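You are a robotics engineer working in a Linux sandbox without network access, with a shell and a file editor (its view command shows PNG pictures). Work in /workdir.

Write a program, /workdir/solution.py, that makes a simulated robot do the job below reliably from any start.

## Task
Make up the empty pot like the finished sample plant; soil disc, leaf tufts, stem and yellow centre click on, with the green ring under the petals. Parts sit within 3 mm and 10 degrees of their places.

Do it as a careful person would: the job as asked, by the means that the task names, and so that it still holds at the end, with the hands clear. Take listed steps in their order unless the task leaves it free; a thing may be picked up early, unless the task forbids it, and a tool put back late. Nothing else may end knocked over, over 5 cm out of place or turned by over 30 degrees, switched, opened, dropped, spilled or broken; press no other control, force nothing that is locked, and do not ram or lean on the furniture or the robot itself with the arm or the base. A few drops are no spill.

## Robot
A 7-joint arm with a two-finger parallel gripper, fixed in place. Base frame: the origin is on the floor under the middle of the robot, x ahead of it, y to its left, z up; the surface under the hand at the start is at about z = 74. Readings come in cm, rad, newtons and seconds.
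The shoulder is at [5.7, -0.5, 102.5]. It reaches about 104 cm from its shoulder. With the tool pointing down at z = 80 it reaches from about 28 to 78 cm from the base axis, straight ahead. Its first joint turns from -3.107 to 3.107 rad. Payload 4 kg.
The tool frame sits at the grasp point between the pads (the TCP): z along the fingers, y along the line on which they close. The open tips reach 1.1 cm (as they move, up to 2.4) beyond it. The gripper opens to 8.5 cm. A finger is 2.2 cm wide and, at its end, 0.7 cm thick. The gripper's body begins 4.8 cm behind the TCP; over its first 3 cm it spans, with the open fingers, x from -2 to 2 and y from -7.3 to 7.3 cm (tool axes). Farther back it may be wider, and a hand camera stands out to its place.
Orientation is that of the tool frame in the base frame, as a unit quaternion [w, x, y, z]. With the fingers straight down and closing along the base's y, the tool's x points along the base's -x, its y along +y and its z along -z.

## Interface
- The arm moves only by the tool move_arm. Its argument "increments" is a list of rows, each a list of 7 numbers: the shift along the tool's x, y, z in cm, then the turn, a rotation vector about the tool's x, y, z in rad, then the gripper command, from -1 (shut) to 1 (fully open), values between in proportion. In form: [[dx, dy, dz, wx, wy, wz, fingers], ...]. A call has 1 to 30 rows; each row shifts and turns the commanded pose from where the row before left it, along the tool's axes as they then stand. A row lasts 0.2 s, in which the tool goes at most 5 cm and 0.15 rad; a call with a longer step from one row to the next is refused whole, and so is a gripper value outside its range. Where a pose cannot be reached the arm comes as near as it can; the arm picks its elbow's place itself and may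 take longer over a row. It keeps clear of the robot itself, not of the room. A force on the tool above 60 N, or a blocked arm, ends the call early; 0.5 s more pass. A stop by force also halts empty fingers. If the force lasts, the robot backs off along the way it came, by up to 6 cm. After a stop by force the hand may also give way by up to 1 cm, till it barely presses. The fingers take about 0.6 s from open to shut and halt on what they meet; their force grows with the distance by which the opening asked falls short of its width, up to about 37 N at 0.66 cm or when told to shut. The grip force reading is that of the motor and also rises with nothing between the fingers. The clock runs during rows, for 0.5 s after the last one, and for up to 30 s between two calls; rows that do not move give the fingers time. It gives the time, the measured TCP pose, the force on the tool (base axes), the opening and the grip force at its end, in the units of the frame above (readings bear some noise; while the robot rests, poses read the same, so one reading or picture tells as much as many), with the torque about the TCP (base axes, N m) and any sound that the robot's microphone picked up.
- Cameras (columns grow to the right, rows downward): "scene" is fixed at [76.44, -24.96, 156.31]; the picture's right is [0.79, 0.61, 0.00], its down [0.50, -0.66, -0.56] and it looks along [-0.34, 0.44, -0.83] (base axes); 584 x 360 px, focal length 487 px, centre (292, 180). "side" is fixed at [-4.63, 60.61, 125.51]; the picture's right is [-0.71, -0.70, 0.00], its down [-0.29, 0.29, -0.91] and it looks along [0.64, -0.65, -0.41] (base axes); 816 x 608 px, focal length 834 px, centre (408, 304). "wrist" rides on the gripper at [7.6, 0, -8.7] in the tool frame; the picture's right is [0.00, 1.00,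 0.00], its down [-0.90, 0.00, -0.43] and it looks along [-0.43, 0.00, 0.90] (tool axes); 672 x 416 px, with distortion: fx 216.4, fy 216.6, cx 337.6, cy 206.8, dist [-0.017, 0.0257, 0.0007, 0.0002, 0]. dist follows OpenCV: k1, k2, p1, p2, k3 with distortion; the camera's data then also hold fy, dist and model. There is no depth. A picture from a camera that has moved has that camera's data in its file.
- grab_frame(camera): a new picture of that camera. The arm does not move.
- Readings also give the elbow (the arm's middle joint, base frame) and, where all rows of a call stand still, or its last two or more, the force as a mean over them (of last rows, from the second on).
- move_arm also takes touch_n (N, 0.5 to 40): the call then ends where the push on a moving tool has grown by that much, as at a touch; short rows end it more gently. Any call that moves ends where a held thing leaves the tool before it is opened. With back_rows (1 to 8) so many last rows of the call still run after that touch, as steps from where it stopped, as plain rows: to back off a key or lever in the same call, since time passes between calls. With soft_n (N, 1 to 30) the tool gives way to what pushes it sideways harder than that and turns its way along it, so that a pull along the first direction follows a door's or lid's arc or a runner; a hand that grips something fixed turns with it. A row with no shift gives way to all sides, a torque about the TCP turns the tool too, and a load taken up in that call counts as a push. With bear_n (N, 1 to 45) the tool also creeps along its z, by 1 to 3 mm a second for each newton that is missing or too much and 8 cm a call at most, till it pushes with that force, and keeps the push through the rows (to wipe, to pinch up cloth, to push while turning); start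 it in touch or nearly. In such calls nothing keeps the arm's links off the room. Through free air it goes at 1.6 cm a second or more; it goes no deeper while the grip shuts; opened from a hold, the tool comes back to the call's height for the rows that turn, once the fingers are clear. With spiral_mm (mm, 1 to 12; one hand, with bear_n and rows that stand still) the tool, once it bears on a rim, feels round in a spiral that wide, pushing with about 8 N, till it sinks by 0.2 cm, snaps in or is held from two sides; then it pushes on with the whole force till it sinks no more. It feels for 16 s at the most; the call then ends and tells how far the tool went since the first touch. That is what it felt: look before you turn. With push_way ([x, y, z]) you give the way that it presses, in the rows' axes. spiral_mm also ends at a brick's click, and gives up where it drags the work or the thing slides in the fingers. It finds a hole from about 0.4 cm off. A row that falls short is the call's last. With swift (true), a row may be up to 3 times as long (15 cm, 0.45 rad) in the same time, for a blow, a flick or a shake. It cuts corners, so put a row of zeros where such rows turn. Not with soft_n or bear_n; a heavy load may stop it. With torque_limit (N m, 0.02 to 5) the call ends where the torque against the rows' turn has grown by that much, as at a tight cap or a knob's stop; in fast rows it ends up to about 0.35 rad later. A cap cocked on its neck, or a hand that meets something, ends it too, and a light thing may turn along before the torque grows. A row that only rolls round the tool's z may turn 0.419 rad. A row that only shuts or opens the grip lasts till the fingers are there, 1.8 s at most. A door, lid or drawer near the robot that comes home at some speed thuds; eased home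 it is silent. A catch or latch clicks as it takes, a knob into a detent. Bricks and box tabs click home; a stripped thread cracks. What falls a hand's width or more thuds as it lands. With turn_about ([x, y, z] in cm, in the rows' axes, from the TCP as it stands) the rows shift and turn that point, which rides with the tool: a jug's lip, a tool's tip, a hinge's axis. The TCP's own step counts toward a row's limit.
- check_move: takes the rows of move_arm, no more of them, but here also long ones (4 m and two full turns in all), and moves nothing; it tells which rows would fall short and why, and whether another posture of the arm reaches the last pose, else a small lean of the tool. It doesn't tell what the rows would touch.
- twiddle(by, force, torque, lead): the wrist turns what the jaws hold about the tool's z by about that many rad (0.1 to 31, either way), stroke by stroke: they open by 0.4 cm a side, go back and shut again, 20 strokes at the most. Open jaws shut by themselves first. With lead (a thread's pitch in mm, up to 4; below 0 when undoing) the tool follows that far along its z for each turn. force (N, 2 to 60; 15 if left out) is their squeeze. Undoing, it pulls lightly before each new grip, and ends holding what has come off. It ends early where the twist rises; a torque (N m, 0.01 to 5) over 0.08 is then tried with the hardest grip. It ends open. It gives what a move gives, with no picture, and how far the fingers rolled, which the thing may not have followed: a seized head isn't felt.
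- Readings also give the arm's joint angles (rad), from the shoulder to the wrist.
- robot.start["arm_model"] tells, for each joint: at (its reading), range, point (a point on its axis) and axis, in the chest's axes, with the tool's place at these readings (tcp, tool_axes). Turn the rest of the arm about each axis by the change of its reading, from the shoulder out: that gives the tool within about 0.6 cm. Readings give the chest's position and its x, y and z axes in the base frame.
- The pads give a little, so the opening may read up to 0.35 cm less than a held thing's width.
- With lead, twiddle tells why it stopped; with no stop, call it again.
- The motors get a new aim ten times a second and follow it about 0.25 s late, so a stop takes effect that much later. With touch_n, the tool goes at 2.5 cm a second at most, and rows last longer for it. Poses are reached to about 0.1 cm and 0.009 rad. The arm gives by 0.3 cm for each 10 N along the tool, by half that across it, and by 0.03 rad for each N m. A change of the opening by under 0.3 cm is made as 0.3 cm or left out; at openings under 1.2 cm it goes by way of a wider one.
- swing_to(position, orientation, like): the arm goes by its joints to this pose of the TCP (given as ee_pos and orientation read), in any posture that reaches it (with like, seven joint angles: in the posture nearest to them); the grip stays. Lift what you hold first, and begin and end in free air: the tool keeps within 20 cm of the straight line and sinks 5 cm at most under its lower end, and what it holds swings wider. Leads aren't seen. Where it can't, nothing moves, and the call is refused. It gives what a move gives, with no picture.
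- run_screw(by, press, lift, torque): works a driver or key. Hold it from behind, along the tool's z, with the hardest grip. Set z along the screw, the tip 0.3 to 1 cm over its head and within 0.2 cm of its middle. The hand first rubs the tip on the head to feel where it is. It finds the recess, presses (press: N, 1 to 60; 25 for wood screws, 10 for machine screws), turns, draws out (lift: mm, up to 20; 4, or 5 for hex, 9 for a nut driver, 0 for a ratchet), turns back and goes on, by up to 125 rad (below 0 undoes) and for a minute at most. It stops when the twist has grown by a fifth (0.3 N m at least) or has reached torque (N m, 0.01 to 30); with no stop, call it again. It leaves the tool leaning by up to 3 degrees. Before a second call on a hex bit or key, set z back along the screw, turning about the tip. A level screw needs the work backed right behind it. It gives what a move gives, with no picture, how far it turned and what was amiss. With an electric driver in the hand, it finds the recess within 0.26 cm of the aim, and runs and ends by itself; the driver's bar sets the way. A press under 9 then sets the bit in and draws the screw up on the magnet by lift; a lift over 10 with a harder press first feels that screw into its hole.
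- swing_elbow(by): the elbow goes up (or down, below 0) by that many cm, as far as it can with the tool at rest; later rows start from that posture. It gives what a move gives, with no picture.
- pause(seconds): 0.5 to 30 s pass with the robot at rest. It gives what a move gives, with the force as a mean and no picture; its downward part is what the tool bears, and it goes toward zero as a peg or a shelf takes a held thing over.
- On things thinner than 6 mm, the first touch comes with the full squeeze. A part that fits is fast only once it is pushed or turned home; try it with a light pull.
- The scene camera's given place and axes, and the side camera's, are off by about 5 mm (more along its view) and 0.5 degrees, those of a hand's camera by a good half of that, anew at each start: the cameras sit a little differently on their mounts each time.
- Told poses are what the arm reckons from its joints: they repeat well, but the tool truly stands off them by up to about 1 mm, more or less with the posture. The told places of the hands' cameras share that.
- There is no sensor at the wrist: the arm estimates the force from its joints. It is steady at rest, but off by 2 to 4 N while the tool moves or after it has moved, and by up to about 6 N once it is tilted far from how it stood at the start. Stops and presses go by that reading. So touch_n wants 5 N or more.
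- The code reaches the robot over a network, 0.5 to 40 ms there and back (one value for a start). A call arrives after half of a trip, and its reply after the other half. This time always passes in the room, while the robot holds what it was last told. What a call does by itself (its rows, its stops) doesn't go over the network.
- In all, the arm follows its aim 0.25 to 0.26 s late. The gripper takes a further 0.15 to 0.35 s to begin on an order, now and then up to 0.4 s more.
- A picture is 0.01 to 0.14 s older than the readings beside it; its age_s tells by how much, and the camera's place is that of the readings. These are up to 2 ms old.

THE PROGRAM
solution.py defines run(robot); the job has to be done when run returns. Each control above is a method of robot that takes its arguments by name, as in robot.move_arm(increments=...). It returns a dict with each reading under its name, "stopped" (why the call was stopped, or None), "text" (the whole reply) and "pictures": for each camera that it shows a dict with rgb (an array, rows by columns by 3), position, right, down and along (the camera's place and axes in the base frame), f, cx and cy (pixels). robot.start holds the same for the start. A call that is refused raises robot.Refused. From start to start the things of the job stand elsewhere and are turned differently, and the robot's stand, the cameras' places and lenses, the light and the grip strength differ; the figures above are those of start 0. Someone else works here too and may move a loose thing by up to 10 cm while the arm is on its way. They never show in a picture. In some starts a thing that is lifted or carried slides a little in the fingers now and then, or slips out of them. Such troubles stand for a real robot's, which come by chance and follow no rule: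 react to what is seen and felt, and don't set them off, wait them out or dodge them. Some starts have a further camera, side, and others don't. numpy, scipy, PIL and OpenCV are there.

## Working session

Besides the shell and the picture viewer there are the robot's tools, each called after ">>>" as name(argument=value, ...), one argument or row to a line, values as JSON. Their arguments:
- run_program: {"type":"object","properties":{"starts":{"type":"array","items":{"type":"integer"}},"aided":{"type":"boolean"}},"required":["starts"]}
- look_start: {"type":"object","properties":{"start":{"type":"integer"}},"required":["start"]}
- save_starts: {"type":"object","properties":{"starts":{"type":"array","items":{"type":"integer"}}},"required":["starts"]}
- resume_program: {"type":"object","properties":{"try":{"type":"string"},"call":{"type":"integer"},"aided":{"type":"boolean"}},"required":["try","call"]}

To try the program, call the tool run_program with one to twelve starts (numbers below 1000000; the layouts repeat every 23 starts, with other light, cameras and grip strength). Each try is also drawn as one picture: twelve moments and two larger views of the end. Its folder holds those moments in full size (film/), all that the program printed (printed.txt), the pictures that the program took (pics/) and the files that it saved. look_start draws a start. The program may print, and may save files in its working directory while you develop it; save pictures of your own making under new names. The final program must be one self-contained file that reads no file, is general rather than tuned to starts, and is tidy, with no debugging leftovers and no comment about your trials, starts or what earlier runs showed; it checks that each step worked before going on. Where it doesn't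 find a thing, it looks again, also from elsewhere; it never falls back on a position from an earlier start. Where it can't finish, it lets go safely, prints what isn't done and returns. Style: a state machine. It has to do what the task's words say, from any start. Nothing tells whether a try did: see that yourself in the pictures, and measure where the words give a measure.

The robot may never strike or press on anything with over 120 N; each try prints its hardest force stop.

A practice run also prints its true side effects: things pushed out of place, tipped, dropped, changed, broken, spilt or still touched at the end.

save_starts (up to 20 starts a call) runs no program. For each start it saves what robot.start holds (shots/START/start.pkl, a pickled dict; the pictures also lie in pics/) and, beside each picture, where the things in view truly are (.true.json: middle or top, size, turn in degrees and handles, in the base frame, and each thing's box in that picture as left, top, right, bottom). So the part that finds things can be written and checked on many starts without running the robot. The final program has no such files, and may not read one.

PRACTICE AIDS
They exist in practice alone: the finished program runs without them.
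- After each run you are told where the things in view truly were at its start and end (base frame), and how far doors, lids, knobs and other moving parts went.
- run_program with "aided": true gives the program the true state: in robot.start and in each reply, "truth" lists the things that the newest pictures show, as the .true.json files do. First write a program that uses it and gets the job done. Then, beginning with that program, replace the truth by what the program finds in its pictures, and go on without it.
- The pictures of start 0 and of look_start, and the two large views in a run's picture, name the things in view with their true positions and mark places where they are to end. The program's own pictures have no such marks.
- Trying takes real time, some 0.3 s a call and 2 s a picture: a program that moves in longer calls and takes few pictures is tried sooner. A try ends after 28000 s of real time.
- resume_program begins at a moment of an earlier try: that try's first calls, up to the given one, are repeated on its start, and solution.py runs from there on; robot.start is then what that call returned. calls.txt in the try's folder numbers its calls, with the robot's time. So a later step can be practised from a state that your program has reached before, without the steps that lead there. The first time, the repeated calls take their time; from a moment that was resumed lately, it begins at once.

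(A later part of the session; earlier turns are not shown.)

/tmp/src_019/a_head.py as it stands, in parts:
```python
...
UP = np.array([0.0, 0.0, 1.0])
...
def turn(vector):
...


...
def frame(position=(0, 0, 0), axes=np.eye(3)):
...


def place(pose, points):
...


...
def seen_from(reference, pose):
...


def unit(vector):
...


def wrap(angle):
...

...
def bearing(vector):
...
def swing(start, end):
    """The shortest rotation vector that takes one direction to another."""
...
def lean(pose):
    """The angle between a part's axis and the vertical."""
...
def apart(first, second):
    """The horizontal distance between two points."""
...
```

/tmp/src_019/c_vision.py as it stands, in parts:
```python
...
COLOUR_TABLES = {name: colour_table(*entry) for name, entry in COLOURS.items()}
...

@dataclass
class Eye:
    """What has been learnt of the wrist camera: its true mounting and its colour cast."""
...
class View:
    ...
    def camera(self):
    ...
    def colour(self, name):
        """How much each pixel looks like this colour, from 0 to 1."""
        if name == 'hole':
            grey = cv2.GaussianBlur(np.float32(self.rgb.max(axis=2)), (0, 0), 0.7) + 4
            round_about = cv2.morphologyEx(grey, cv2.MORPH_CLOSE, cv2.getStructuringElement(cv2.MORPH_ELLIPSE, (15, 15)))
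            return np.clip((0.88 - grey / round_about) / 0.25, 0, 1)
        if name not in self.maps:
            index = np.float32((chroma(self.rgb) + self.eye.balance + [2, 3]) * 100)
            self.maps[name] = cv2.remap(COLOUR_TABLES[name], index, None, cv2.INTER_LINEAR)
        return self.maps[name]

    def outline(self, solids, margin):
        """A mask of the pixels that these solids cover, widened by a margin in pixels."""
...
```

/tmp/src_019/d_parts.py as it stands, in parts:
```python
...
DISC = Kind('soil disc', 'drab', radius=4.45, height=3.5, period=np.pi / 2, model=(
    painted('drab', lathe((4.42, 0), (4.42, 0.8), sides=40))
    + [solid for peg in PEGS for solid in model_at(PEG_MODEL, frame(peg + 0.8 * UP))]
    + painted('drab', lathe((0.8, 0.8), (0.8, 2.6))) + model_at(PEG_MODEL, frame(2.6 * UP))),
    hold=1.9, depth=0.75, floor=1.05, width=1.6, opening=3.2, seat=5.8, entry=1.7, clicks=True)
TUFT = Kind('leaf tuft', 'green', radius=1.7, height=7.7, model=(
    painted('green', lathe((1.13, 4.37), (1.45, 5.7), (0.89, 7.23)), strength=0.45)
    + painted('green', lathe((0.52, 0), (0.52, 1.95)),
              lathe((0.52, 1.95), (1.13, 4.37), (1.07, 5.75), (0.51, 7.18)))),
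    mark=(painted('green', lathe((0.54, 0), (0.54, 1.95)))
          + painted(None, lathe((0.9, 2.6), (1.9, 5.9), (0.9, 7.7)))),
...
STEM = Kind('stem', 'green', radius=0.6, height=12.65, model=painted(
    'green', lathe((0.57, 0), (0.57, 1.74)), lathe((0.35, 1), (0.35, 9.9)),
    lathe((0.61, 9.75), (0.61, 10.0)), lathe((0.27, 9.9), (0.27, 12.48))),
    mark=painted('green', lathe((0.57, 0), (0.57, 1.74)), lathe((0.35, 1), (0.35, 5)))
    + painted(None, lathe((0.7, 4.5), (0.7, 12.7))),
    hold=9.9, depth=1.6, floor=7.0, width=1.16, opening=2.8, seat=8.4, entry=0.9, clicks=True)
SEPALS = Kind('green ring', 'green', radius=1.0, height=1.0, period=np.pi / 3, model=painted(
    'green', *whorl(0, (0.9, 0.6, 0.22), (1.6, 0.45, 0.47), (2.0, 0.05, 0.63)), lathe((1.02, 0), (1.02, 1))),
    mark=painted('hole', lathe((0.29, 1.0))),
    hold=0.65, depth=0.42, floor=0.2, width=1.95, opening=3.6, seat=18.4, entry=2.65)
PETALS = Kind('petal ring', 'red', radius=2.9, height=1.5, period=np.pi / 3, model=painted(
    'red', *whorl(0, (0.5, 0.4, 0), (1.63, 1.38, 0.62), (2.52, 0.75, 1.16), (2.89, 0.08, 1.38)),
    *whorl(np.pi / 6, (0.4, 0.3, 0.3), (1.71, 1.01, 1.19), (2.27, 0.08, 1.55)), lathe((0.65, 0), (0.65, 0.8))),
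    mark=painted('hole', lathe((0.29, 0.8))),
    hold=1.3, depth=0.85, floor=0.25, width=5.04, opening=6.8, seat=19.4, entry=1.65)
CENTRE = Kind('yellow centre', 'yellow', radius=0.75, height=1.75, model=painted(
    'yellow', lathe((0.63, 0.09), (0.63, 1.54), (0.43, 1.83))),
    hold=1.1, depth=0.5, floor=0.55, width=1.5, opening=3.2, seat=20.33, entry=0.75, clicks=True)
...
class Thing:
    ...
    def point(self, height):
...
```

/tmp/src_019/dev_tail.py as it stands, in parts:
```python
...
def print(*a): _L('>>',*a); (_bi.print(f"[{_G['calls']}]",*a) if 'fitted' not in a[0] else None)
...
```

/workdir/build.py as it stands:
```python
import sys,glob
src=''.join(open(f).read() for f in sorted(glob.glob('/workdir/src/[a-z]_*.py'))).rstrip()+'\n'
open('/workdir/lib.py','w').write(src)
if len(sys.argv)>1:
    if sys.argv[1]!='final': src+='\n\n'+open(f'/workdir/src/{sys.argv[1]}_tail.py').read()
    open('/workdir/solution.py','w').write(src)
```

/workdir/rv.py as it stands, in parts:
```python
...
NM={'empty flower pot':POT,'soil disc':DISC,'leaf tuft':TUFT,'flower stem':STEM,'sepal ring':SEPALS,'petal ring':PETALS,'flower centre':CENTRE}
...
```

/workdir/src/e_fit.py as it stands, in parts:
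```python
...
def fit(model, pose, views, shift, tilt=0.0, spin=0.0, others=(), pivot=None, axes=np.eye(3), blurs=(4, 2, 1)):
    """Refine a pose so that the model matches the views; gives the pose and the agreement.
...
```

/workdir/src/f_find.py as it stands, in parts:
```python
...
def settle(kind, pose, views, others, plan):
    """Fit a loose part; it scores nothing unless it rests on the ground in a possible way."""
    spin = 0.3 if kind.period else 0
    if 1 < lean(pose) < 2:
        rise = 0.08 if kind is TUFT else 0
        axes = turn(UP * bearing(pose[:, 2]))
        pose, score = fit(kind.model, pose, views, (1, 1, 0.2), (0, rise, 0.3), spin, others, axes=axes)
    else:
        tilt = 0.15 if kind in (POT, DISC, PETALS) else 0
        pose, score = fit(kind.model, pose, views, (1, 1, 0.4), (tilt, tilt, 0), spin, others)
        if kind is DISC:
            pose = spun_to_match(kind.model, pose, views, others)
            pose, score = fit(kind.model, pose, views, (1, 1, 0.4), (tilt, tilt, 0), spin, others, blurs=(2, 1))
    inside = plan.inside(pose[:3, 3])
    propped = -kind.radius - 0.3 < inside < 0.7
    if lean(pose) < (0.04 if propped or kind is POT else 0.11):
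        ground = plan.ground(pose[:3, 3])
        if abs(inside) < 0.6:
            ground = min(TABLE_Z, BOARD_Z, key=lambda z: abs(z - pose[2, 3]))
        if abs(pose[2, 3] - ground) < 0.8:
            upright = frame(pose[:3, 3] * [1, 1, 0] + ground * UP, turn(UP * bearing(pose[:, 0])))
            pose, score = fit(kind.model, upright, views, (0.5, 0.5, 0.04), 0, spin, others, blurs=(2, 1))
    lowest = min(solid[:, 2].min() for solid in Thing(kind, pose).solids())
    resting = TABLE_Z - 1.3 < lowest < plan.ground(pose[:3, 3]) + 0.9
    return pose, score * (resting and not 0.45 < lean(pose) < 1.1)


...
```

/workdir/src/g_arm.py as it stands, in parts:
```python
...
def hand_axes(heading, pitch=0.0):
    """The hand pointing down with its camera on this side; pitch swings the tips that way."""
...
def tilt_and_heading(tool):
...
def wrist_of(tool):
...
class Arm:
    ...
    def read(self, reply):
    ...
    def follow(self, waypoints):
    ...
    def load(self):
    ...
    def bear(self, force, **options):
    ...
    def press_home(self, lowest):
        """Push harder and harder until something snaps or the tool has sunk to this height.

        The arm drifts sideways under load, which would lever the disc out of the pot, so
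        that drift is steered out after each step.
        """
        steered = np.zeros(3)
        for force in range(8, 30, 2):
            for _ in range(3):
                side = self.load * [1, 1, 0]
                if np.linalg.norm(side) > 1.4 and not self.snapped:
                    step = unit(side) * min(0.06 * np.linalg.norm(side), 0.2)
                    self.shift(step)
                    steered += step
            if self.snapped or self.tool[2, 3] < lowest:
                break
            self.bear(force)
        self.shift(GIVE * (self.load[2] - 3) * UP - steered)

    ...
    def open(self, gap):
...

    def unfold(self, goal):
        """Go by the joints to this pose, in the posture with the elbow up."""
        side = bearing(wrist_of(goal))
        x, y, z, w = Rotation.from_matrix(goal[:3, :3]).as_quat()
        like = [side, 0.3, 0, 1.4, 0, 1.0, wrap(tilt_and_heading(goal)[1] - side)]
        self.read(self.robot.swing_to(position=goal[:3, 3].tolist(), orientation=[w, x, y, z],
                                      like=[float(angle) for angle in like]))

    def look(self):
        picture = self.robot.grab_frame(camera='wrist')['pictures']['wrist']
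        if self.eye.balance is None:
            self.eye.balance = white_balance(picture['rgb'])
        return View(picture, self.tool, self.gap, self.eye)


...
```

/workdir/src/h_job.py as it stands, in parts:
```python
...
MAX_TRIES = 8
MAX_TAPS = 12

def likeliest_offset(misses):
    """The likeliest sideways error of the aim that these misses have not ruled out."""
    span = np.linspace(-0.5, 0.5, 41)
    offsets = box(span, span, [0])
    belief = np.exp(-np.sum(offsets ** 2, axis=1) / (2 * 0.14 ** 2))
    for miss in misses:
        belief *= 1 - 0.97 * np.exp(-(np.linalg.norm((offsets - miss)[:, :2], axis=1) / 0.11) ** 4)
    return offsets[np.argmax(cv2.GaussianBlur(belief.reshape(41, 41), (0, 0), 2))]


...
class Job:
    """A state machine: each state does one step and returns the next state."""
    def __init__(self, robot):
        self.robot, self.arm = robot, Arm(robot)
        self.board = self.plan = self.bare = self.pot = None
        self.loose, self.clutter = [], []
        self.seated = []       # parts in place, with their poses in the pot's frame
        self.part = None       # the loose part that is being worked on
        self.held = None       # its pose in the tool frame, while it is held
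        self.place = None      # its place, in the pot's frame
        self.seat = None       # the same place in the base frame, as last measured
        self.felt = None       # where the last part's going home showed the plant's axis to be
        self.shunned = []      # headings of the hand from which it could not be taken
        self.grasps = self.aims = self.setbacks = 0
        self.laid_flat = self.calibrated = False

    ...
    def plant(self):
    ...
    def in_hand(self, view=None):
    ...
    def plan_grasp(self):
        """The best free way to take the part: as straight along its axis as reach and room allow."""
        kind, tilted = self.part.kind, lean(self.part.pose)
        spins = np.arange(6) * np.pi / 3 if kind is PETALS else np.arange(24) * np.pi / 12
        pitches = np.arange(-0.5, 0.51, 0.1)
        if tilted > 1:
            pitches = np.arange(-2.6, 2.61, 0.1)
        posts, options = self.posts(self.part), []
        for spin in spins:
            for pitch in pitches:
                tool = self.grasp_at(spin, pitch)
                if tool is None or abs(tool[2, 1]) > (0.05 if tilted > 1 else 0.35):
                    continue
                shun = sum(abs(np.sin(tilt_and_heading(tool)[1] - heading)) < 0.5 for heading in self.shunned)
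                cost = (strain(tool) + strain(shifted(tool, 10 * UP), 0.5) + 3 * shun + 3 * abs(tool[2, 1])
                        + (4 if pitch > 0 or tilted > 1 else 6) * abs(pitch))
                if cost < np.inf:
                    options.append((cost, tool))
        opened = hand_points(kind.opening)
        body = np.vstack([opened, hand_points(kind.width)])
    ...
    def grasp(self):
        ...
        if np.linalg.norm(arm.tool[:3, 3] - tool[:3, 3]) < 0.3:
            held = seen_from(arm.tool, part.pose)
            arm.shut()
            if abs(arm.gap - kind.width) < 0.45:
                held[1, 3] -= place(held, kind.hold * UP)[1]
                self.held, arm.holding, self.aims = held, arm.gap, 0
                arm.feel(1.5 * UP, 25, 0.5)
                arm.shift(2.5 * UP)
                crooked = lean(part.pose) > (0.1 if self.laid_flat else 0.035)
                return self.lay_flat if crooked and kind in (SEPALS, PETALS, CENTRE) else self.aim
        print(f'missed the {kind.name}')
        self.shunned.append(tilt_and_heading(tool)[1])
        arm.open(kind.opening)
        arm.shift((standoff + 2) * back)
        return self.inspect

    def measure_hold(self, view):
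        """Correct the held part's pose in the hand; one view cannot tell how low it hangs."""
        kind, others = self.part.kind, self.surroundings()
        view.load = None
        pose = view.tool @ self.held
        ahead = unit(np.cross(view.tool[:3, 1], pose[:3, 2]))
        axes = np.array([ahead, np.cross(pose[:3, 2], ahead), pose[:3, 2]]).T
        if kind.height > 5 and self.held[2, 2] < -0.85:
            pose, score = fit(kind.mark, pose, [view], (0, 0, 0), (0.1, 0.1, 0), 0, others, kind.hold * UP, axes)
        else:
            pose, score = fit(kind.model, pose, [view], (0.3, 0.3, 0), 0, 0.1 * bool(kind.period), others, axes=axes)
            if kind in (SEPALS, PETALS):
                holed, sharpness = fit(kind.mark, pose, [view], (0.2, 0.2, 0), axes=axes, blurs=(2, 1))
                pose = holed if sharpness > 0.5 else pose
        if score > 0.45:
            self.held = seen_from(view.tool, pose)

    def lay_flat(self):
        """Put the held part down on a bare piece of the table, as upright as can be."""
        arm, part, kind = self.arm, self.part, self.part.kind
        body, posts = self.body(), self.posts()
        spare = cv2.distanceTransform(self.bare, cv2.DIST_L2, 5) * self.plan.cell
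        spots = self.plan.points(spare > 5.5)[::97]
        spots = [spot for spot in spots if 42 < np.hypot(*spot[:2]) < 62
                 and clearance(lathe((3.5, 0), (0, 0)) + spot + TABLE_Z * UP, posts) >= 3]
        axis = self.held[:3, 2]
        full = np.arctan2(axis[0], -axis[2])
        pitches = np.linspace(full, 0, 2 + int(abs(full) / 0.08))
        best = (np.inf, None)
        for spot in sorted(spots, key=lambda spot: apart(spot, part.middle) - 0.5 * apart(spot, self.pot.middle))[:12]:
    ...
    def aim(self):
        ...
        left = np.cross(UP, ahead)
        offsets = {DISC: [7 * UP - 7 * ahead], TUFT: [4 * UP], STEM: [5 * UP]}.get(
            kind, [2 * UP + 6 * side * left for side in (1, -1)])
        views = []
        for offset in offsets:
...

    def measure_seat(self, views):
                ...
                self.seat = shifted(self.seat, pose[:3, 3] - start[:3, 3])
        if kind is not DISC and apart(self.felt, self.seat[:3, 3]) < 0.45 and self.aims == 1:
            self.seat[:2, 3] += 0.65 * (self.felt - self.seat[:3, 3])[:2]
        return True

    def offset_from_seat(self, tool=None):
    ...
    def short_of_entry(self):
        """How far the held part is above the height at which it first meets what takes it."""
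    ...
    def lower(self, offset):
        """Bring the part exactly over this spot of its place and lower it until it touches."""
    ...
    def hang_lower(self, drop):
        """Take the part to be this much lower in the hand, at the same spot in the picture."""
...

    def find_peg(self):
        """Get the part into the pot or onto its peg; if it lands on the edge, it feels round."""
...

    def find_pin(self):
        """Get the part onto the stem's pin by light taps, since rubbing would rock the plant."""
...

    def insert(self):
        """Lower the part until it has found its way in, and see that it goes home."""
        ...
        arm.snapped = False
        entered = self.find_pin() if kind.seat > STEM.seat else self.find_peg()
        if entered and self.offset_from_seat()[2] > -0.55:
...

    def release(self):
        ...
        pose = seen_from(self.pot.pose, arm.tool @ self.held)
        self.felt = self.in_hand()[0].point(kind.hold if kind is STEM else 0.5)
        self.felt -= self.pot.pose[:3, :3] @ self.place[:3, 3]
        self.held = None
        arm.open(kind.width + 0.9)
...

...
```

View /workdir/v/a.png

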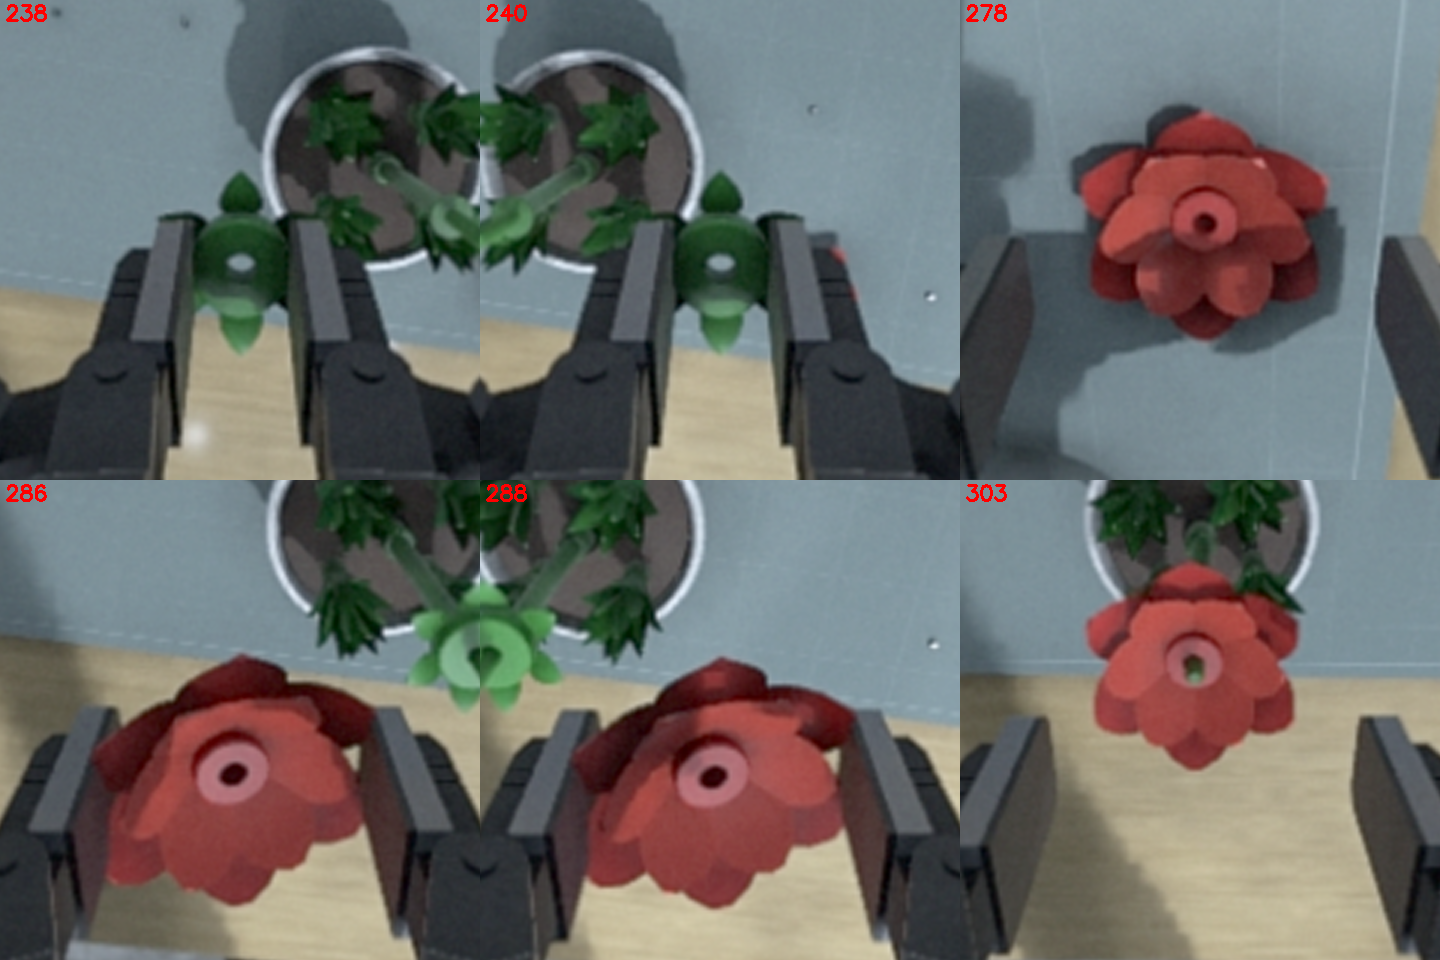

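```bash
cd /workdir && cat > ed.py <<'E'
def sub(path, old, new):
    path='/workdir/src/'+path
    s=open(path).read()
    assert s.count(old)==1, (path, old[:80], s.count(old))
    open(path,'w').write(s.replace(old,new))
def span(path, a, b, new):
    """replace from the start of a up to (not including) b"""
    path='/workdir/src/'+path
    s=open(path).read()
    assert s.count(a)==1, (a, s.count(a))
    i=s.index(a); j=s.index(b,i+1) if b else len(s)
    open(path,'w').write(s[:i]+new+s[j:])
E
python3 - <<'E'
from ed import *
# unfold
span('g_arm.py','    def unfold(self, goal):','    def look(self):','''    def unfold(self, goal):
        """Go to this pose and take the posture with the elbow up; by rows if the joints find no way."""
        side = bearing(wrist_of(goal))
        x, y, z, w = Rotation.from_matrix(goal[:3, :3]).as_quat()
        like = [float(angle) for angle in (side, 0.3, 0, 1.4, 0, 1.0, wrap(tilt_and_heading(goal)[1] - side))]
        for _ in range(2):
            try:
                return self.read(self.robot.swing_to(position=goal[:3, 3].tolist(), orientation=[w, x, y, z], like=like))
            except self.robot.Refused:
                self.follow([goal])

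''')
sub('g_arm.py','''            if self.snapped or self.tool[2, 3] < lowest:''','''            if self.snapped or self.tool[2, 3] < lowest or np.linalg.norm(steered) > 0.8:''')
# yellow highlight
sub('c_vision.py','''            self.maps[name] = cv2.remap(COLOUR_TABLES[name], index, None, cv2.INTER_LINEAR)
''','''            self.maps[name] = cv2.remap(COLOUR_TABLES[name], index, None, cv2.INTER_LINEAR)
            if name == 'yellow':
                fill_highlights(self.maps[name])
''')
sub('c_vision.py','''@dataclass
class Eye:''','''def fill_highlights(colour_map):
    """Make each small patch of a colour map convex, as gloss leaves gaps in it."""
    for contour in cv2.findContours(np.uint8(colour_map > 0.7), cv2.RETR_EXTERNAL, cv2.CHAIN_APPROX_SIMPLE)[0]:
        if 30 < cv2.contourArea(cv2.convexHull(contour)) < 1200:
            cv2.fillConvexPoly(colour_map, cv2.convexHull(contour), 1)


@dataclass
class Eye:''')
sub('f_find.py','(0.5, 0.5, 0.04), 0, spin','(0.5, 0.5, 0), 0, spin')
# felt
sub('h_job.py','''        self.felt = None       # where the last part's going home showed the plant's axis to be
''','')
sub('h_job.py','''        if kind is not DISC and apart(self.felt, self.seat[:3, 3]) < 0.45 and self.aims == 1:
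            self.seat[:2, 3] += 0.65 * (self.felt - self.seat[:3, 3])[:2]
''','')
sub('h_job.py','''        self.felt = self.in_hand()[0].point(kind.hold if kind is STEM else 0.5)
        self.felt -= self.pot.pose[:3, :3] @ self.place[:3, 3]
''','')
sub('h_job.py','''        offsets = {DISC: [7 * UP - 7 * ahead], TUFT: [4 * UP], STEM: [5 * UP]}.get(
            kind, [2 * UP + 6 * side * left for side in (1, -1)])
''','''        offsets = {DISC: [7 * UP - 7 * ahead], TUFT: [4 * UP]}.get(
            kind, [(6.5 if kind is STEM else 2) * UP + 6 * side * left for side in (1, -1)])
''')
sub('h_job.py','MAX_TAPS = 12','MAX_TAPS = 18')
sub('h_job.py','(2 * 0.14 ** 2)','(2 * 0.16 ** 2)')
span('h_job.py','    def find_peg(self):','    def insert(self):','''    def rub_in(self):
        """Get the disc into the pot; if it lands on the rim, it feels round."""
        self.lower(0 * UP)
        if self.short_of_entry() > -0.6:
            self.arm.bear(8, spiral_mm=5)
        return self.short_of_entry() < -0.6

    def tap_in(self):
        """Get the part onto its peg or pin by light taps, since rubbing would rock it or the plant."""
        misses = []
        for _ in range(MAX_TAPS):
            self.lower(likeliest_offset([self.offset_from_seat(tool) for tool in misses]))
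            if self.short_of_entry() < -0.3:
                return True
            if not misses and self.part.kind is not CENTRE or self.short_of_entry() > 0.35:
                self.hang_lower(np.clip(self.short_of_entry() - 0.05, -0.15, 1))
            misses.append(self.arm.tool)
        return False

''')
sub('h_job.py','''self.find_pin() if kind.seat > STEM.seat else self.find_peg()''','''self.rub_in() if kind is DISC else self.tap_in()''')
span('h_job.py','''        if kind.height > 5 and self.held[2, 2] < -0.85:''','''        if score > 0.45:
            self.held = seen_from(view.tool, pose)''','''        pivot = kind.hold * UP
        if kind.height > 5:
            pose, score = fit(kind.mark, pose, [view], (0, 0, 0), (0.1, 0.1, 0), 0, others, pivot, axes)
        elif kind is CENTRE:
            pose, score = fit(kind.model, pose, [view], (0.3, 0, 0), others=others, axes=axes)
        else:
            tilt = 0.1 if kind is PETALS else 0
            pose, score = fit(kind.model, pose, [view], (0.3, 0.3, 0), (tilt, tilt, 0), 0.1, others, pivot, axes)
            hole_is_dark = unit(view.camera[:3, 3] - pose[:3, 3]) @ pose[:3, 2] < 0.87
            if kind.mark and hole_is_dark:
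                holed, sharpness = fit(kind.mark, pose, [view], (0.2, 0.2, 0), axes=axes, blurs=(2, 1))
                pose = holed if sharpness > 0.5 else pose
''')
sub('h_job.py','''                crooked = lean(part.pose) > (0.1 if self.laid_flat else 0.035)
                return self.lay_flat if crooked and kind in (SEPALS, PETALS, CENTRE) else self.aim
''','''                crooked = kind is not DISC and lean(part.pose) > (0.1 if self.laid_flat else 0.035)
                foot_hidden = kind.height > 5 and held[0, 2] > 0.22
                return self.lay_flat if crooked or foot_hidden else self.aim
''')
sub('h_job.py','''        axis = self.held[:3, 2]
        full = np.arctan2(axis[0], -axis[2])
        pitches = np.linspace(full, 0, 2 + int(abs(full) / 0.08))
''','''        righting = swing(self.held[:3, 2], -UP)
        shares = np.linspace(1, 0, 2 + int(np.linalg.norm(righting) / 0.08))
''')
sub('h_job.py','''                for pitch in pitches:
                    tool = frame(axes=hand_axes(heading, pitch))
                    tool[:3, 3] = spot''','''                for share in shares:
                    tool = frame(axes=hand_axes(heading) @ turn(share * righting))
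                    tool[:3, 3] = spot''')
E
python3 build.py dev; cat > /tmp/t2.py <<'E'
import sys; sys.path.insert(0,'/workdir')
from rv import *
import glob
for run in ['020_start%d/../020_start%d'%(s,s) for s in (0,1,2,3,4,16)]:
    V=load(run); seen=set()
    for v in V:
        if v.s['tag']=='aim' and v.s['kind'] in('petal ring','yellow centre','green ring') and v.s['kind'] not in seen:
            seen.add(v.s['kind']); K={'petal ring':PETALS,'yellow centre':CENTRE,'green ring':SEPALS}[v.s['kind']]
            j=Job.__new__(Job); j.part=Thing(K,np.eye(4)); j.held=v.s['held']; j.pot=None; j.loose=[]; j.clutter=[]
            h0=j.held[:3,3].copy(); j.measure_hold(v); th=Thing(K,v.tool@j.held)
            t=min([t for t in v.s['truth'] if NM.get(t['name']) is K],key=lambda t:apart(t['centre'],th.middle))
            print(run[-7:],K.name,'held',h0,j.held[:3,3],'err(tool)',v.tool[:3,:3].T@(th.middle-t['centre']),'lean %.1f'%np.degrees(lean(th.pose)),'true',t['tilt'], 'axis',j.held[:3,2])
E
python3 /tmp/t2.py | sort -k2,3 -s
```

```text
_start0 green ring held [0.06 0.   2.65] [-0.02 -0.01  2.65] err(tool) [ 0.12 -0.05 -0.08] lean 0.1 true 0 axis [ 0.   -0.01 -1.  ]
_start1 green ring held [-0.27 -0.    2.76] [-0.29 -0.04  2.76] err(tool) [-0.15 -0.02  0.  ] lean 0.3 true 0 axis [ 0.3   0.   -0.95]
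_start2 green ring held [ 0.01 -0.    2.56] [-0.07 -0.03  2.56] err(tool) [ 0.   -0.03  0.11] lean 0.2 true 1 axis [ 0.  0. -1.]
_start3 green ring held [-0.   -0.    2.57] [ 0.08 -0.    2.57] err(tool) [ 0.03  0.   -0.03] lean 0.3 true 0 axis [-0.  0. -1.]
_start4 green ring held [0.05 0.   2.62] [-0.03  0.05  2.63] err(tool) [0.09 0.06 0.03] lean 0.1 true 1 axis [-0.1 -0.  -1. ]
start16 green ring held [-0.02 -0.    2.58] [0.04 0.02 2.58] err(tool) [ 0.03  0.03 -0.08] lean 0.2 true 0 axis [ 0.  0. -1.]
_start0 petal ring held [ 0.   -0.01  2.5 ] [ 0.06 -0.08  2.5 ] err(tool) [-0.03  0.02 -0.01] lean 3.4 true 1 axis [-0.03  0.05 -1.  ]
_start1 petal ring held [0.05 0.01 2.45] [-0.32 -0.39  2.39] err(tool) [-0.23  0.08  0.32] lean 16.7 true 16 axis [ 0.    0.28 -0.96]
_start2 petal ring held [0.05 0.   2.43] [-0.04 -0.03  2.43] err(tool) [ 0.03 -0.07  0.01] lean 2.7 true 1 axis [-0.04  0.03 -1.  ]
_start3 petal ring held [0.04 0.   2.51] [-0.04 -0.05  2.51] err(tool) [-0.1  -0.06  0.04] lean 2.2 true 1 axis [-0.04  0.02 -1.  ]
_start4 petal ring held [-0.03  0.    2.47] [-0.02  0.04  2.47] err(tool) [-0.05 -0.05  0.03] lean 3.0 true 2 axis [-0.04 -0.03 -1.  ]
start16 petal ring held [ 0.08 -0.    2.42] [ 0.07 -0.05  2.42] err(tool) [ 0.01  0.02 -0.04] lean 2.9 true 1 axis [-0.04  0.03 -1.  ]
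_start0 yellow centre held [ 0.32 -0.01  3.02] [ 0.45 -0.01  2.98] err(tool) [ 0.34  0.05 -0.12] lean 0.0 true 1 axis [-0.3   0.01 -0.96]
_start1 yellow centre held [ 0.03 -0.    2.89] [ 0.13 -0.    2.89] err(tool) [ 0.15  0.12 -0.1 ] lean 0.5 true 1 axis [ 0.  0. -1.]
_start2 yellow centre held [ 0.01 -0.    3.03] [ 0.04 -0.    3.03] err(tool) [ 0.13 -0.07  0.03] lean 0.1 true 1 axis [-0.  0. -1.]
_start3 yellow centre held [0.16 0.   2.97] [0.16 0.   2.97] err(tool) [0.05 0.01 0.08] lean 0.3 true 0 axis [-0.1 -0.  -1. ]
_start4 yellow centre held [-0.02 -0.    2.88] [ 0.01 -0.    2.88] err(tool) [ 0.06 -0.01 -0.01] lean 0.0 true 1 axis [ 0.  0. -1.]
start16 yellow centre held [-0.   -0.    2.98] [-0.14 -0.    2.98] err(tool) [-0.07  0.01  0.11] lean 0.1 true 4 axis [ 0.  0. -1.]
```

```bash
cd /workdir && python3 - <<'E'
from ed import *
sub('h_job.py','''            tilt = 0.1 if kind is PETALS else 0
            pose, score = fit(kind.model, pose, [view], (0.3, 0.3, 0), (tilt, tilt, 0), 0.1, others, pivot, axes)
''','''            pose, score = fit(kind.model, pose, [view], (0.3, 0.3, 0), 0, 0.1, others, pivot, axes)
            if kind is PETALS:
                tilted, score = fit(kind.model, pose, [view], (0.3, 0.3, 0), (0.1, 0.1, 0), 0.1, others, pivot, axes)
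                pose = tilted if lean(seen_from(pose, tilted)) > 0.1 else pose
''')
E
python3 build.py dev; sed -i 's#glob.glob(f./workdir/runs/{run}\*/dev.pkl.)\[0\]#sorted(glob.glob(f"/workdir/runs/{run}*/dev.pkl"),key=len)[0]#' rv.py; grep -n glob rv.py; sed -i 's#glob.glob(f./workdir/runs/{a}\*.)#glob.glob(f"/workdir/runs/{a}"+("" if "start" in a else "*"))#' brief.py; grep -n glob brief.py
```

```text
8:    import glob
9:    d=pickle.load(open(sorted(glob.glob(f"/workdir/runs/{run}*/dev.pkl"),key=len)[0],'rb'))
2:import sys,re,glob
3:for d in sorted(sum((glob.glob(f"/workdir/runs/{a}"+("" if "start" in a else "*")) for a in sys.argv[1:]),[])):
6:        global cur
```

>>> run_program(
  starts=[6,7,9,13,18,19,20,21,22],
  aided=true,
)

```text
start 6: the program ran to its end; ended at 500 s after 383 calls; force stops 0; side effects: none; picture: runs/021_start6/film.png
truly, at the start (base frame, cm): empty flower pot middle [50.1, 1.6, 78.3], turned -118.0 degrees; sepal ring middle [45.7, -8.7, 74.5], turned 9.0 degrees; petal ring middle [45.6, -17.6, 74.8], turned -90.0 degrees; soil disc middle [48.9, 19.5, 76.2], turned 123.0 degrees; leaf tuft middle [78.0, -8.3, 78.7], turned 129.0 degrees; leaf tuft middle [76.8, -1.4, 78.7], turned -70.0 degrees; leaf tuft middle [74.5, 21.8, 78.7], turned -117.0 degrees; leaf tuft middle [62.4, 12.7, 78.7], turned -170.0 degrees; flower stem middle [67.9, -11.5, 81.2], turned -90.0 degrees; flower centre middle [65.6, 0.7, 75.8], turned 125.0 degrees; plant kit board middle [68.9, -1.0, 74.8], turned -90.0 degrees; tennis ball middle [61.4, -32.0, 78.6], turned 90.0 degrees; blue odds dish middle [61.4, -32.0, 76.0], turned -90.0 degrees
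truly, at the end (base frame, cm): empty flower pot middle [48.0, 1.5, 77.7], turned -119.0 degrees; sepal ring middle [48.1, 1.5, 92.9], turned 72.0 degrees; petal ring middle [48.0, 1.5, 94.2], turned -60.0 degrees; soil disc middle [48.0, 1.5, 81.6], turned 91.0 degrees; leaf tuft middle [45.9, 3.5, 84.5], turned -93.0 degrees; leaf tuft middle [50.0, 3.6, 84.5], turned 6.0 degrees; leaf tuft middle [46.0, -0.7, 84.5], turned 93.0 degrees; leaf tuft middle [50.1, -0.6, 84.5], turned 132.0 degrees; flower stem middle [48.0, 1.5, 88.7], turned -75.0 degrees; flower centre middle [48.0, 1.5, 95.2], turned 125.0 degrees
[381] the plant is made up
clock 499.8 calls 381 cpu 30

start 7: the program ran to its end; ended at 730 s after 515 calls; force stops 0; side effects: none; picture: runs/021_start7/film.png
truly, at the start (base frame, cm): empty flower pot middle [63.9, 3.3, 78.6], turned 6.0 degrees; sepal ring middle [55.7, -18.4, 74.9], turned -91.0 degrees; petal ring middle [58.3, -6.9, 75.7], turned -5.0 degrees; soil disc middle [59.0, 35.2, 76.6], turned -140.0 degrees; leaf tuft middle [77.5, -11.7, 78.7], turned -87.0 degrees; leaf tuft middle [75.1, 1.1, 78.7], turned -61.0 degrees; leaf tuft middle [76.2, 34.3, 78.7], turned -151.0 degrees; leaf tuft middle [69.0, 26.3, 78.7], turned -7.0 degrees; flower stem middle [72.3, -7.1, 81.2], turned -91.0 degrees; flower centre middle [76.9, -3.9, 75.8], turned 92.0 degrees; tennis ball middle [65.4, -27.5, 78.6], turned 89.0 degrees; plant kit board middle [73.5, 3.3, 74.8], turned -91.0 degrees; blue odds dish middle [65.4, -27.5, 76.0], turned -91.0 degrees
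truly, at the end (base frame, cm): empty flower pot middle [63.5, 3.2, 78.6], turned 6.0 degrees; sepal ring middle [63.5, 3.1, 93.8], turned 133.0 degrees; petal ring middle [63.6, 3.2, 95.1], turned 42.0 degrees; soil disc middle [63.5, 3.2, 82.5], turned -178.0 degrees; leaf tuft middle [65.7, 1.2, 85.4], turned -14.0 degrees; leaf tuft middle [65.5, 5.3, 85.4], turned -29.0 degrees; leaf tuft middle [61.5, 1.0, 85.4], turned 97.0 degrees; leaf tuft middle [61.4, 5.1, 85.4], turned 100.0 degrees; flower stem middle [63.5, 3.2, 89.6], turned -89.0 degrees; flower centre middle [63.5, 3.2, 96.1], turned 96.0 degrees
[141] the leaf tuft did not go in
[170] the leaf tuft did not go in
[198] the leaf tuft did not go in
[301] lay_flat: the part slipped out of the fingers
[513] the plant is made up
clock 729.5 calls 513 cpu 50

start 9: the program ran to its end; ended at 507 s after 354 calls; force stops 0; side effects: none; picture: runs/021_start9/film.png
truly, at the start (base frame, cm): empty flower pot middle [61.6, 5.4, 78.6], turned -142.0 degrees; sepal ring middle [65.8, -24.4, 75.4], turned 27.0 degrees; petal ring middle [50.9, -16.1, 74.8], turned 32.0 degrees; soil disc middle [59.6, 30.8, 76.6], turned 1.0 degrees; leaf tuft middle [79.7, -5.0, 78.7], turned 38.0 degrees; leaf tuft middle [77.5, 17.2, 78.7], turned 180.0 degrees; leaf tuft middle [71.4, 27.3, 78.7], turned 97.0 degrees; leaf tuft middle [43.8, 16.6, 77.8], turned -14.0 degrees; flower stem middle [72.9, -11.5, 81.2], turned -90.0 degrees; flower centre middle [78.4, 7.8, 75.8], turned 59.0 degrees
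truly, at the end (base frame, cm): empty flower pot middle [61.9, 5.7, 78.6], turned -140.0 degrees; sepal ring middle [61.9, 5.7, 93.8], turned 105.0 degrees; petal ring middle [61.9, 5.7, 95.1], turned 64.0 degrees; soil disc middle [61.9, 5.7, 82.5], turned 7.0 degrees; leaf tuft middle [64.2, 3.9, 85.4], turned 1.0 degrees; leaf tuft middle [63.7, 8.0, 85.4], turned -144.0 degrees; leaf tuft middle [59.5, 7.5, 85.4], turned -151.0 degrees; leaf tuft middle [60.1, 3.4, 85.4], turned -173.0 degrees; flower stem middle [61.9, 5.7, 89.6], turned -68.0 degrees; flower centre middle [61.9, 5.7, 96.1], turned 66.0 degrees
[239] grasp: no free way to take the green ring
[354] the plant is made up
clock 506.7 calls 354 cpu 40

start 13: the program ran to its end; ended at 473 s after 353 calls; force stops 0; side effects: none; picture: runs/021_start13/film.png
truly, at the start (base frame, cm): empty flower pot middle [61.5, 14.4, 78.6], turned -102.0 degrees; sepal ring middle [54.6, 2.9, 75.4], turned 50.0 degrees; petal ring middle [46.6, 0.9, 74.8], turned -109.0 degrees; soil disc middle [61.8, 29.7, 76.6], turned 137.0 degrees; leaf tuft middle [74.7, 23.1, 78.7], turned -66.0 degrees; leaf tuft middle [74.1, 12.2, 78.7], turned 152.0 degrees; leaf tuft middle [70.8, 41.2, 78.7], turned -142.0 degrees; leaf tuft middle [55.5, 40.3, 78.7], turned 3.0 degrees; flower stem middle [67.9, 3.5, 81.2], turned -90.0 degrees; flower centre middle [75.3, -5.9, 75.8], turned -64.0 degrees
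truly, at the end (base frame, cm): empty flower pot middle [61.3, 14.7, 78.6], turned -99.0 degrees; sepal ring middle [61.3, 14.8, 93.8], turned 63.0 degrees; petal ring middle [61.3, 14.7, 95.1], turned -106.0 degrees; soil disc middle [61.3, 14.7, 82.5], turned 107.0 degrees; leaf tuft middle [63.9, 13.4, 85.4], turned -95.0 degrees; leaf tuft middle [62.7, 17.3, 85.4], turned -161.0 degrees; leaf tuft middle [58.7, 16.1, 85.4], turned -25.0 degrees; leaf tuft middle [60.0, 12.1, 85.4], turned -160.0 degrees; flower stem middle [61.3, 14.7, 89.6], turned -73.0 degrees; flower centre middle [61.3, 14.7, 96.1], turned -51.0 degrees
[353] the plant is made up
clock 472.6 calls 353 cpu 34

start 18: the program ran to its end; ended at 473 s after 341 calls; force stops 0; side effects: none; picture: runs/021_start18/film.png
truly, at the start (base frame, cm): empty flower pot middle [44.4, -2.9, 78.2], turned -140.0 degrees; sepal ring middle [56.4, -17.0, 75.4], turned 127.0 degrees; petal ring middle [44.0, -20.5, 74.8], turned 113.0 degrees; soil disc middle [49.9, 17.8, 76.6], turned -160.0 degrees; leaf tuft middle [65.5, 24.6, 78.7], turned -150.0 degrees; leaf tuft middle [71.6, 7.5, 78.7], turned 166.0 degrees; leaf tuft middle [59.8, 29.8, 78.7], turned -86.0 degrees; leaf tuft middle [58.2, 5.2, 78.7], turned -144.0 degrees; flower stem middle [62.9, -6.5, 81.2], turned -90.0 degrees; flower centre middle [66.6, -8.8, 75.8], turned 85.0 degrees; plant kit board middle [63.9, 4.0, 74.8], turned -90.0 degrees
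truly, at the end (base frame, cm): empty flower pot middle [42.6, -2.0, 77.7], turned -132.0 degrees; sepal ring middle [42.7, -2.0, 92.9], turned -174.0 degrees; petal ring middle [42.6, -1.9, 94.2], turned 176.0 degrees; soil disc middle [42.6, -2.0, 81.6], turned -175.0 degrees; leaf tuft middle [40.7, -4.2, 84.5], turned 63.0 degrees; leaf tuft middle [44.9, -3.9, 84.5], turned 139.0 degrees; leaf tuft middle [40.4, -0.1, 84.5], turned 25.0 degrees; leaf tuft middle [44.5, 0.3, 84.5], turned -94.0 degrees; flower stem middle [42.6, -2.0, 88.7], turned -85.0 degrees; flower centre middle [42.6, -2.0, 95.2], turned 103.0 degrees; plant kit board middle [63.9, 4.0, 74.8], turned -90.0 degrees; tennis ball middle [56.4, -27.0, 78.6], turned 90.0 degrees
[341] the plant is made up
clock 473.2 calls 341 cpu 36

start 19: the program ran to its end; ended at 444 s after 320 calls; force stops 0; side effects: none; picture: runs/021_start19/film.png
truly, at the start (base frame, cm): empty flower pot middle [50.3, 20.5, 78.3], turned 11.0 degrees; sepal ring middle [47.2, 31.0, 74.5], turned -25.0 degrees; petal ring middle [57.6, 2.3, 75.7], turned -90.0 degrees; soil disc middle [45.5, 4.7, 75.7], turned 26.0 degrees; leaf tuft middle [76.4, 0.0, 78.7], turned 90.0 degrees; leaf tuft middle [65.9, 23.5, 78.7], turned 104.0 degrees; leaf tuft middle [68.1, 38.4, 78.7], turned -161.0 degrees; leaf tuft middle [41.1, 30.5, 77.8], turned 48.0 degrees; flower stem middle [67.9, 2.6, 81.2], turned -90.0 degrees; flower centre middle [67.3, 14.2, 75.8], turned -151.0 degrees; tennis ball middle [61.5, -17.9, 78.6], turned 90.0 degrees; blue odds dish middle [61.5, -17.9, 76.0], turned -90.0 degrees
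truly, at the end (base frame, cm): empty flower pot middle [48.0, 21.0, 77.7], turned 3.0 degrees; sepal ring middle [48.0, 21.0, 92.9], turned -57.0 degrees; petal ring middle [48.0, 21.0, 94.2], turned -90.0 degrees; soil disc middle [48.0, 21.0, 81.6], turned 20.0 degrees; leaf tuft middle [46.8, 18.4, 84.5], turned -25.0 degrees; leaf tuft middle [49.2, 23.7, 84.5], turned 154.0 degrees; leaf tuft middle [45.3, 22.3, 84.5], turned -35.0 degrees; leaf tuft middle [50.7, 19.8, 84.5], turned -8.0 degrees; flower stem middle [48.0, 21.0, 88.7], turned -70.0 degrees; flower centre middle [48.0, 21.0, 95.2], turned -139.0 degrees
[320] the plant is made up
clock 443.7 calls 320 cpu 32

start 20: the program ran to its end; ended at 457 s after 329 calls; force stops 0; side effects: none; picture: runs/021_start20/film.png
truly, at the start (base frame, cm): empty flower pot middle [45.4, 1.8, 77.7], turned -158.0 degrees; sepal ring middle [61.9, 5.9, 75.4], turned 27.0 degrees; petal ring middle [47.0, -10.0, 74.8], turned -60.0 degrees; soil disc middle [50.3, 17.5, 76.3], turned -154.0 degrees; leaf tuft middle [75.8, 0.5, 78.7], turned 110.0 degrees; leaf tuft middle [77.2, 10.3, 78.7], turned 165.0 degrees; leaf tuft middle [71.6, 39.0, 78.7], turned 125.0 degrees; leaf tuft middle [62.7, 33.0, 78.7], turned 113.0 degrees; flower stem middle [68.4, -1.7, 81.2], turned -89.0 degrees; flower centre middle [67.2, -12.1, 75.8], turned -143.0 degrees; plant kit board middle [69.3, 8.8, 74.8], turned -89.0 degrees; tennis ball middle [62.0, -22.2, 78.6], turned 91.0 degrees
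truly, at the end (base frame, cm): empty flower pot middle [45.5, 1.7, 77.7], turned -163.0 degrees; sepal ring middle [45.6, 1.8, 92.9], turned 28.0 degrees; petal ring middle [45.5, 1.8, 94.2], turned 3.0 degrees; soil disc middle [45.5, 1.7, 81.6], turned 179.0 degrees; leaf tuft middle [47.6, -0.4, 84.5], turned 64.0 degrees; leaf tuft middle [47.6, 3.8, 84.5], turned -169.0 degrees; leaf tuft middle [43.4, -0.3, 84.5], turned -44.0 degrees; leaf tuft middle [43.5, 3.9, 84.5], turned -143.0 degrees; flower stem middle [45.5, 1.7, 88.7], turned -90.0 degrees; flower centre middle [45.5, 1.7, 95.2], turned -169.0 degrees
[329] the plant is made up
clock 457.0 calls 329 cpu 30

start 21: the program ran to its end; ended at 460 s after 327 calls; force stops 0; side effects: none; picture: runs/021_start21/film.png
truly, at the start (base frame, cm): empty flower pot middle [45.6, 3.1, 78.5], turned -29.0 degrees; sepal ring middle [58.4, 16.0, 75.4], turned -56.0 degrees; petal ring middle [46.9, -8.1, 75.7], turned 74.0 degrees; soil disc middle [35.7, 17.2, 75.7], turned -98.0 degrees; leaf tuft middle [61.7, 3.7, 78.7], turned 24.0 degrees; leaf tuft middle [69.3, 19.1, 78.7], turned -111.0 degrees; leaf tuft middle [66.9, 32.2, 78.7], turned 65.0 degrees; leaf tuft middle [48.8, 34.8, 78.7], turned 160.0 degrees; flower stem middle [61.5, -7.6, 81.2], turned -92.0 degrees; flower centre middle [60.9, -4.2, 75.8], turned -77.0 degrees; tennis ball middle [54.4, -27.9, 78.6], turned 88.0 degrees; blue odds dish middle [54.4, -27.9, 76.0], turned -92.0 degrees; plant kit board middle [62.8, 2.8, 74.8], turned -92.0 degrees
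truly, at the end (base frame, cm): empty flower pot middle [41.7, 2.9, 77.7], turned -27.0 degrees; sepal ring middle [41.8, 2.9, 92.9], turned -67.0 degrees; petal ring middle [41.8, 3.0, 94.2], turned 125.0 degrees; soil disc middle [41.7, 2.9, 81.6], turned -175.0 degrees; leaf tuft middle [44.0, 1.0, 84.5], turned -15.0 degrees; leaf tuft middle [43.6, 5.2, 84.5], turned -75.0 degrees; leaf tuft middle [39.5, 4.8, 84.5], turned 176.0 degrees; leaf tuft middle [39.9, 0.7, 84.5], turned -23.0 degrees; flower stem middle [41.7, 2.9, 88.7], turned -73.0 degrees; flower centre middle [41.7, 2.9, 95.2], turned -71.0 degrees; plant kit board middle [62.8, 2.8, 74.8], turned -92.0 degrees
[46] missed the soil disc
[327] the plant is made up
clock 460.4 calls 327 cpu 34

start 22: the program ran to its end; ended at 445 s after 315 calls; force stops 0; side effects: none; picture: runs/021_start22/film.png
truly, at the start (base frame, cm): empty flower pot middle [63.1, -13.8, 78.6], turned -5.0 degrees; sepal ring middle [62.0, -21.9, 75.4], turned 93.0 degrees; petal ring middle [57.4, -3.7, 75.7], turned 81.0 degrees; soil disc middle [53.9, 11.4, 76.3], turned 139.0 degrees; leaf tuft middle [73.0, -19.7, 78.7], turned 82.0 degrees; leaf tuft middle [78.0, -7.7, 78.7], turned -90.0 degrees; leaf tuft middle [73.2, 17.6, 78.7], turned -61.0 degrees; leaf tuft middle [63.6, 28.0, 78.7], turned 81.0 degrees; flower stem middle [71.1, -15.7, 81.2], turned -91.0 degrees; flower centre middle [80.3, -14.8, 75.8], turned 105.0 degrees
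truly, at the end (base frame, cm): empty flower pot middle [62.9, -13.6, 78.6], turned -8.0 degrees; sepal ring middle [62.9, -13.6, 93.8], turned 114.0 degrees; petal ring middle [63.0, -13.6, 95.1], turned -11.0 degrees; soil disc middle [62.9, -13.6, 82.5], turned 163.0 degrees; leaf tuft middle [65.5, -12.3, 85.4], turned 170.0 degrees; leaf tuft middle [64.3, -16.2, 85.4], turned -155.0 degrees; leaf tuft middle [61.5, -11.0, 85.4], turned 43.0 degrees; leaf tuft middle [60.3, -15.0, 85.4], turned -113.0 degrees; flower stem middle [62.9, -13.6, 89.6], turned -94.0 degrees; flower centre middle [62.9, -13.6, 96.1], turned 109.0 degrees
[315] the plant is made up
clock 444.8 calls 315 cpu 32
```

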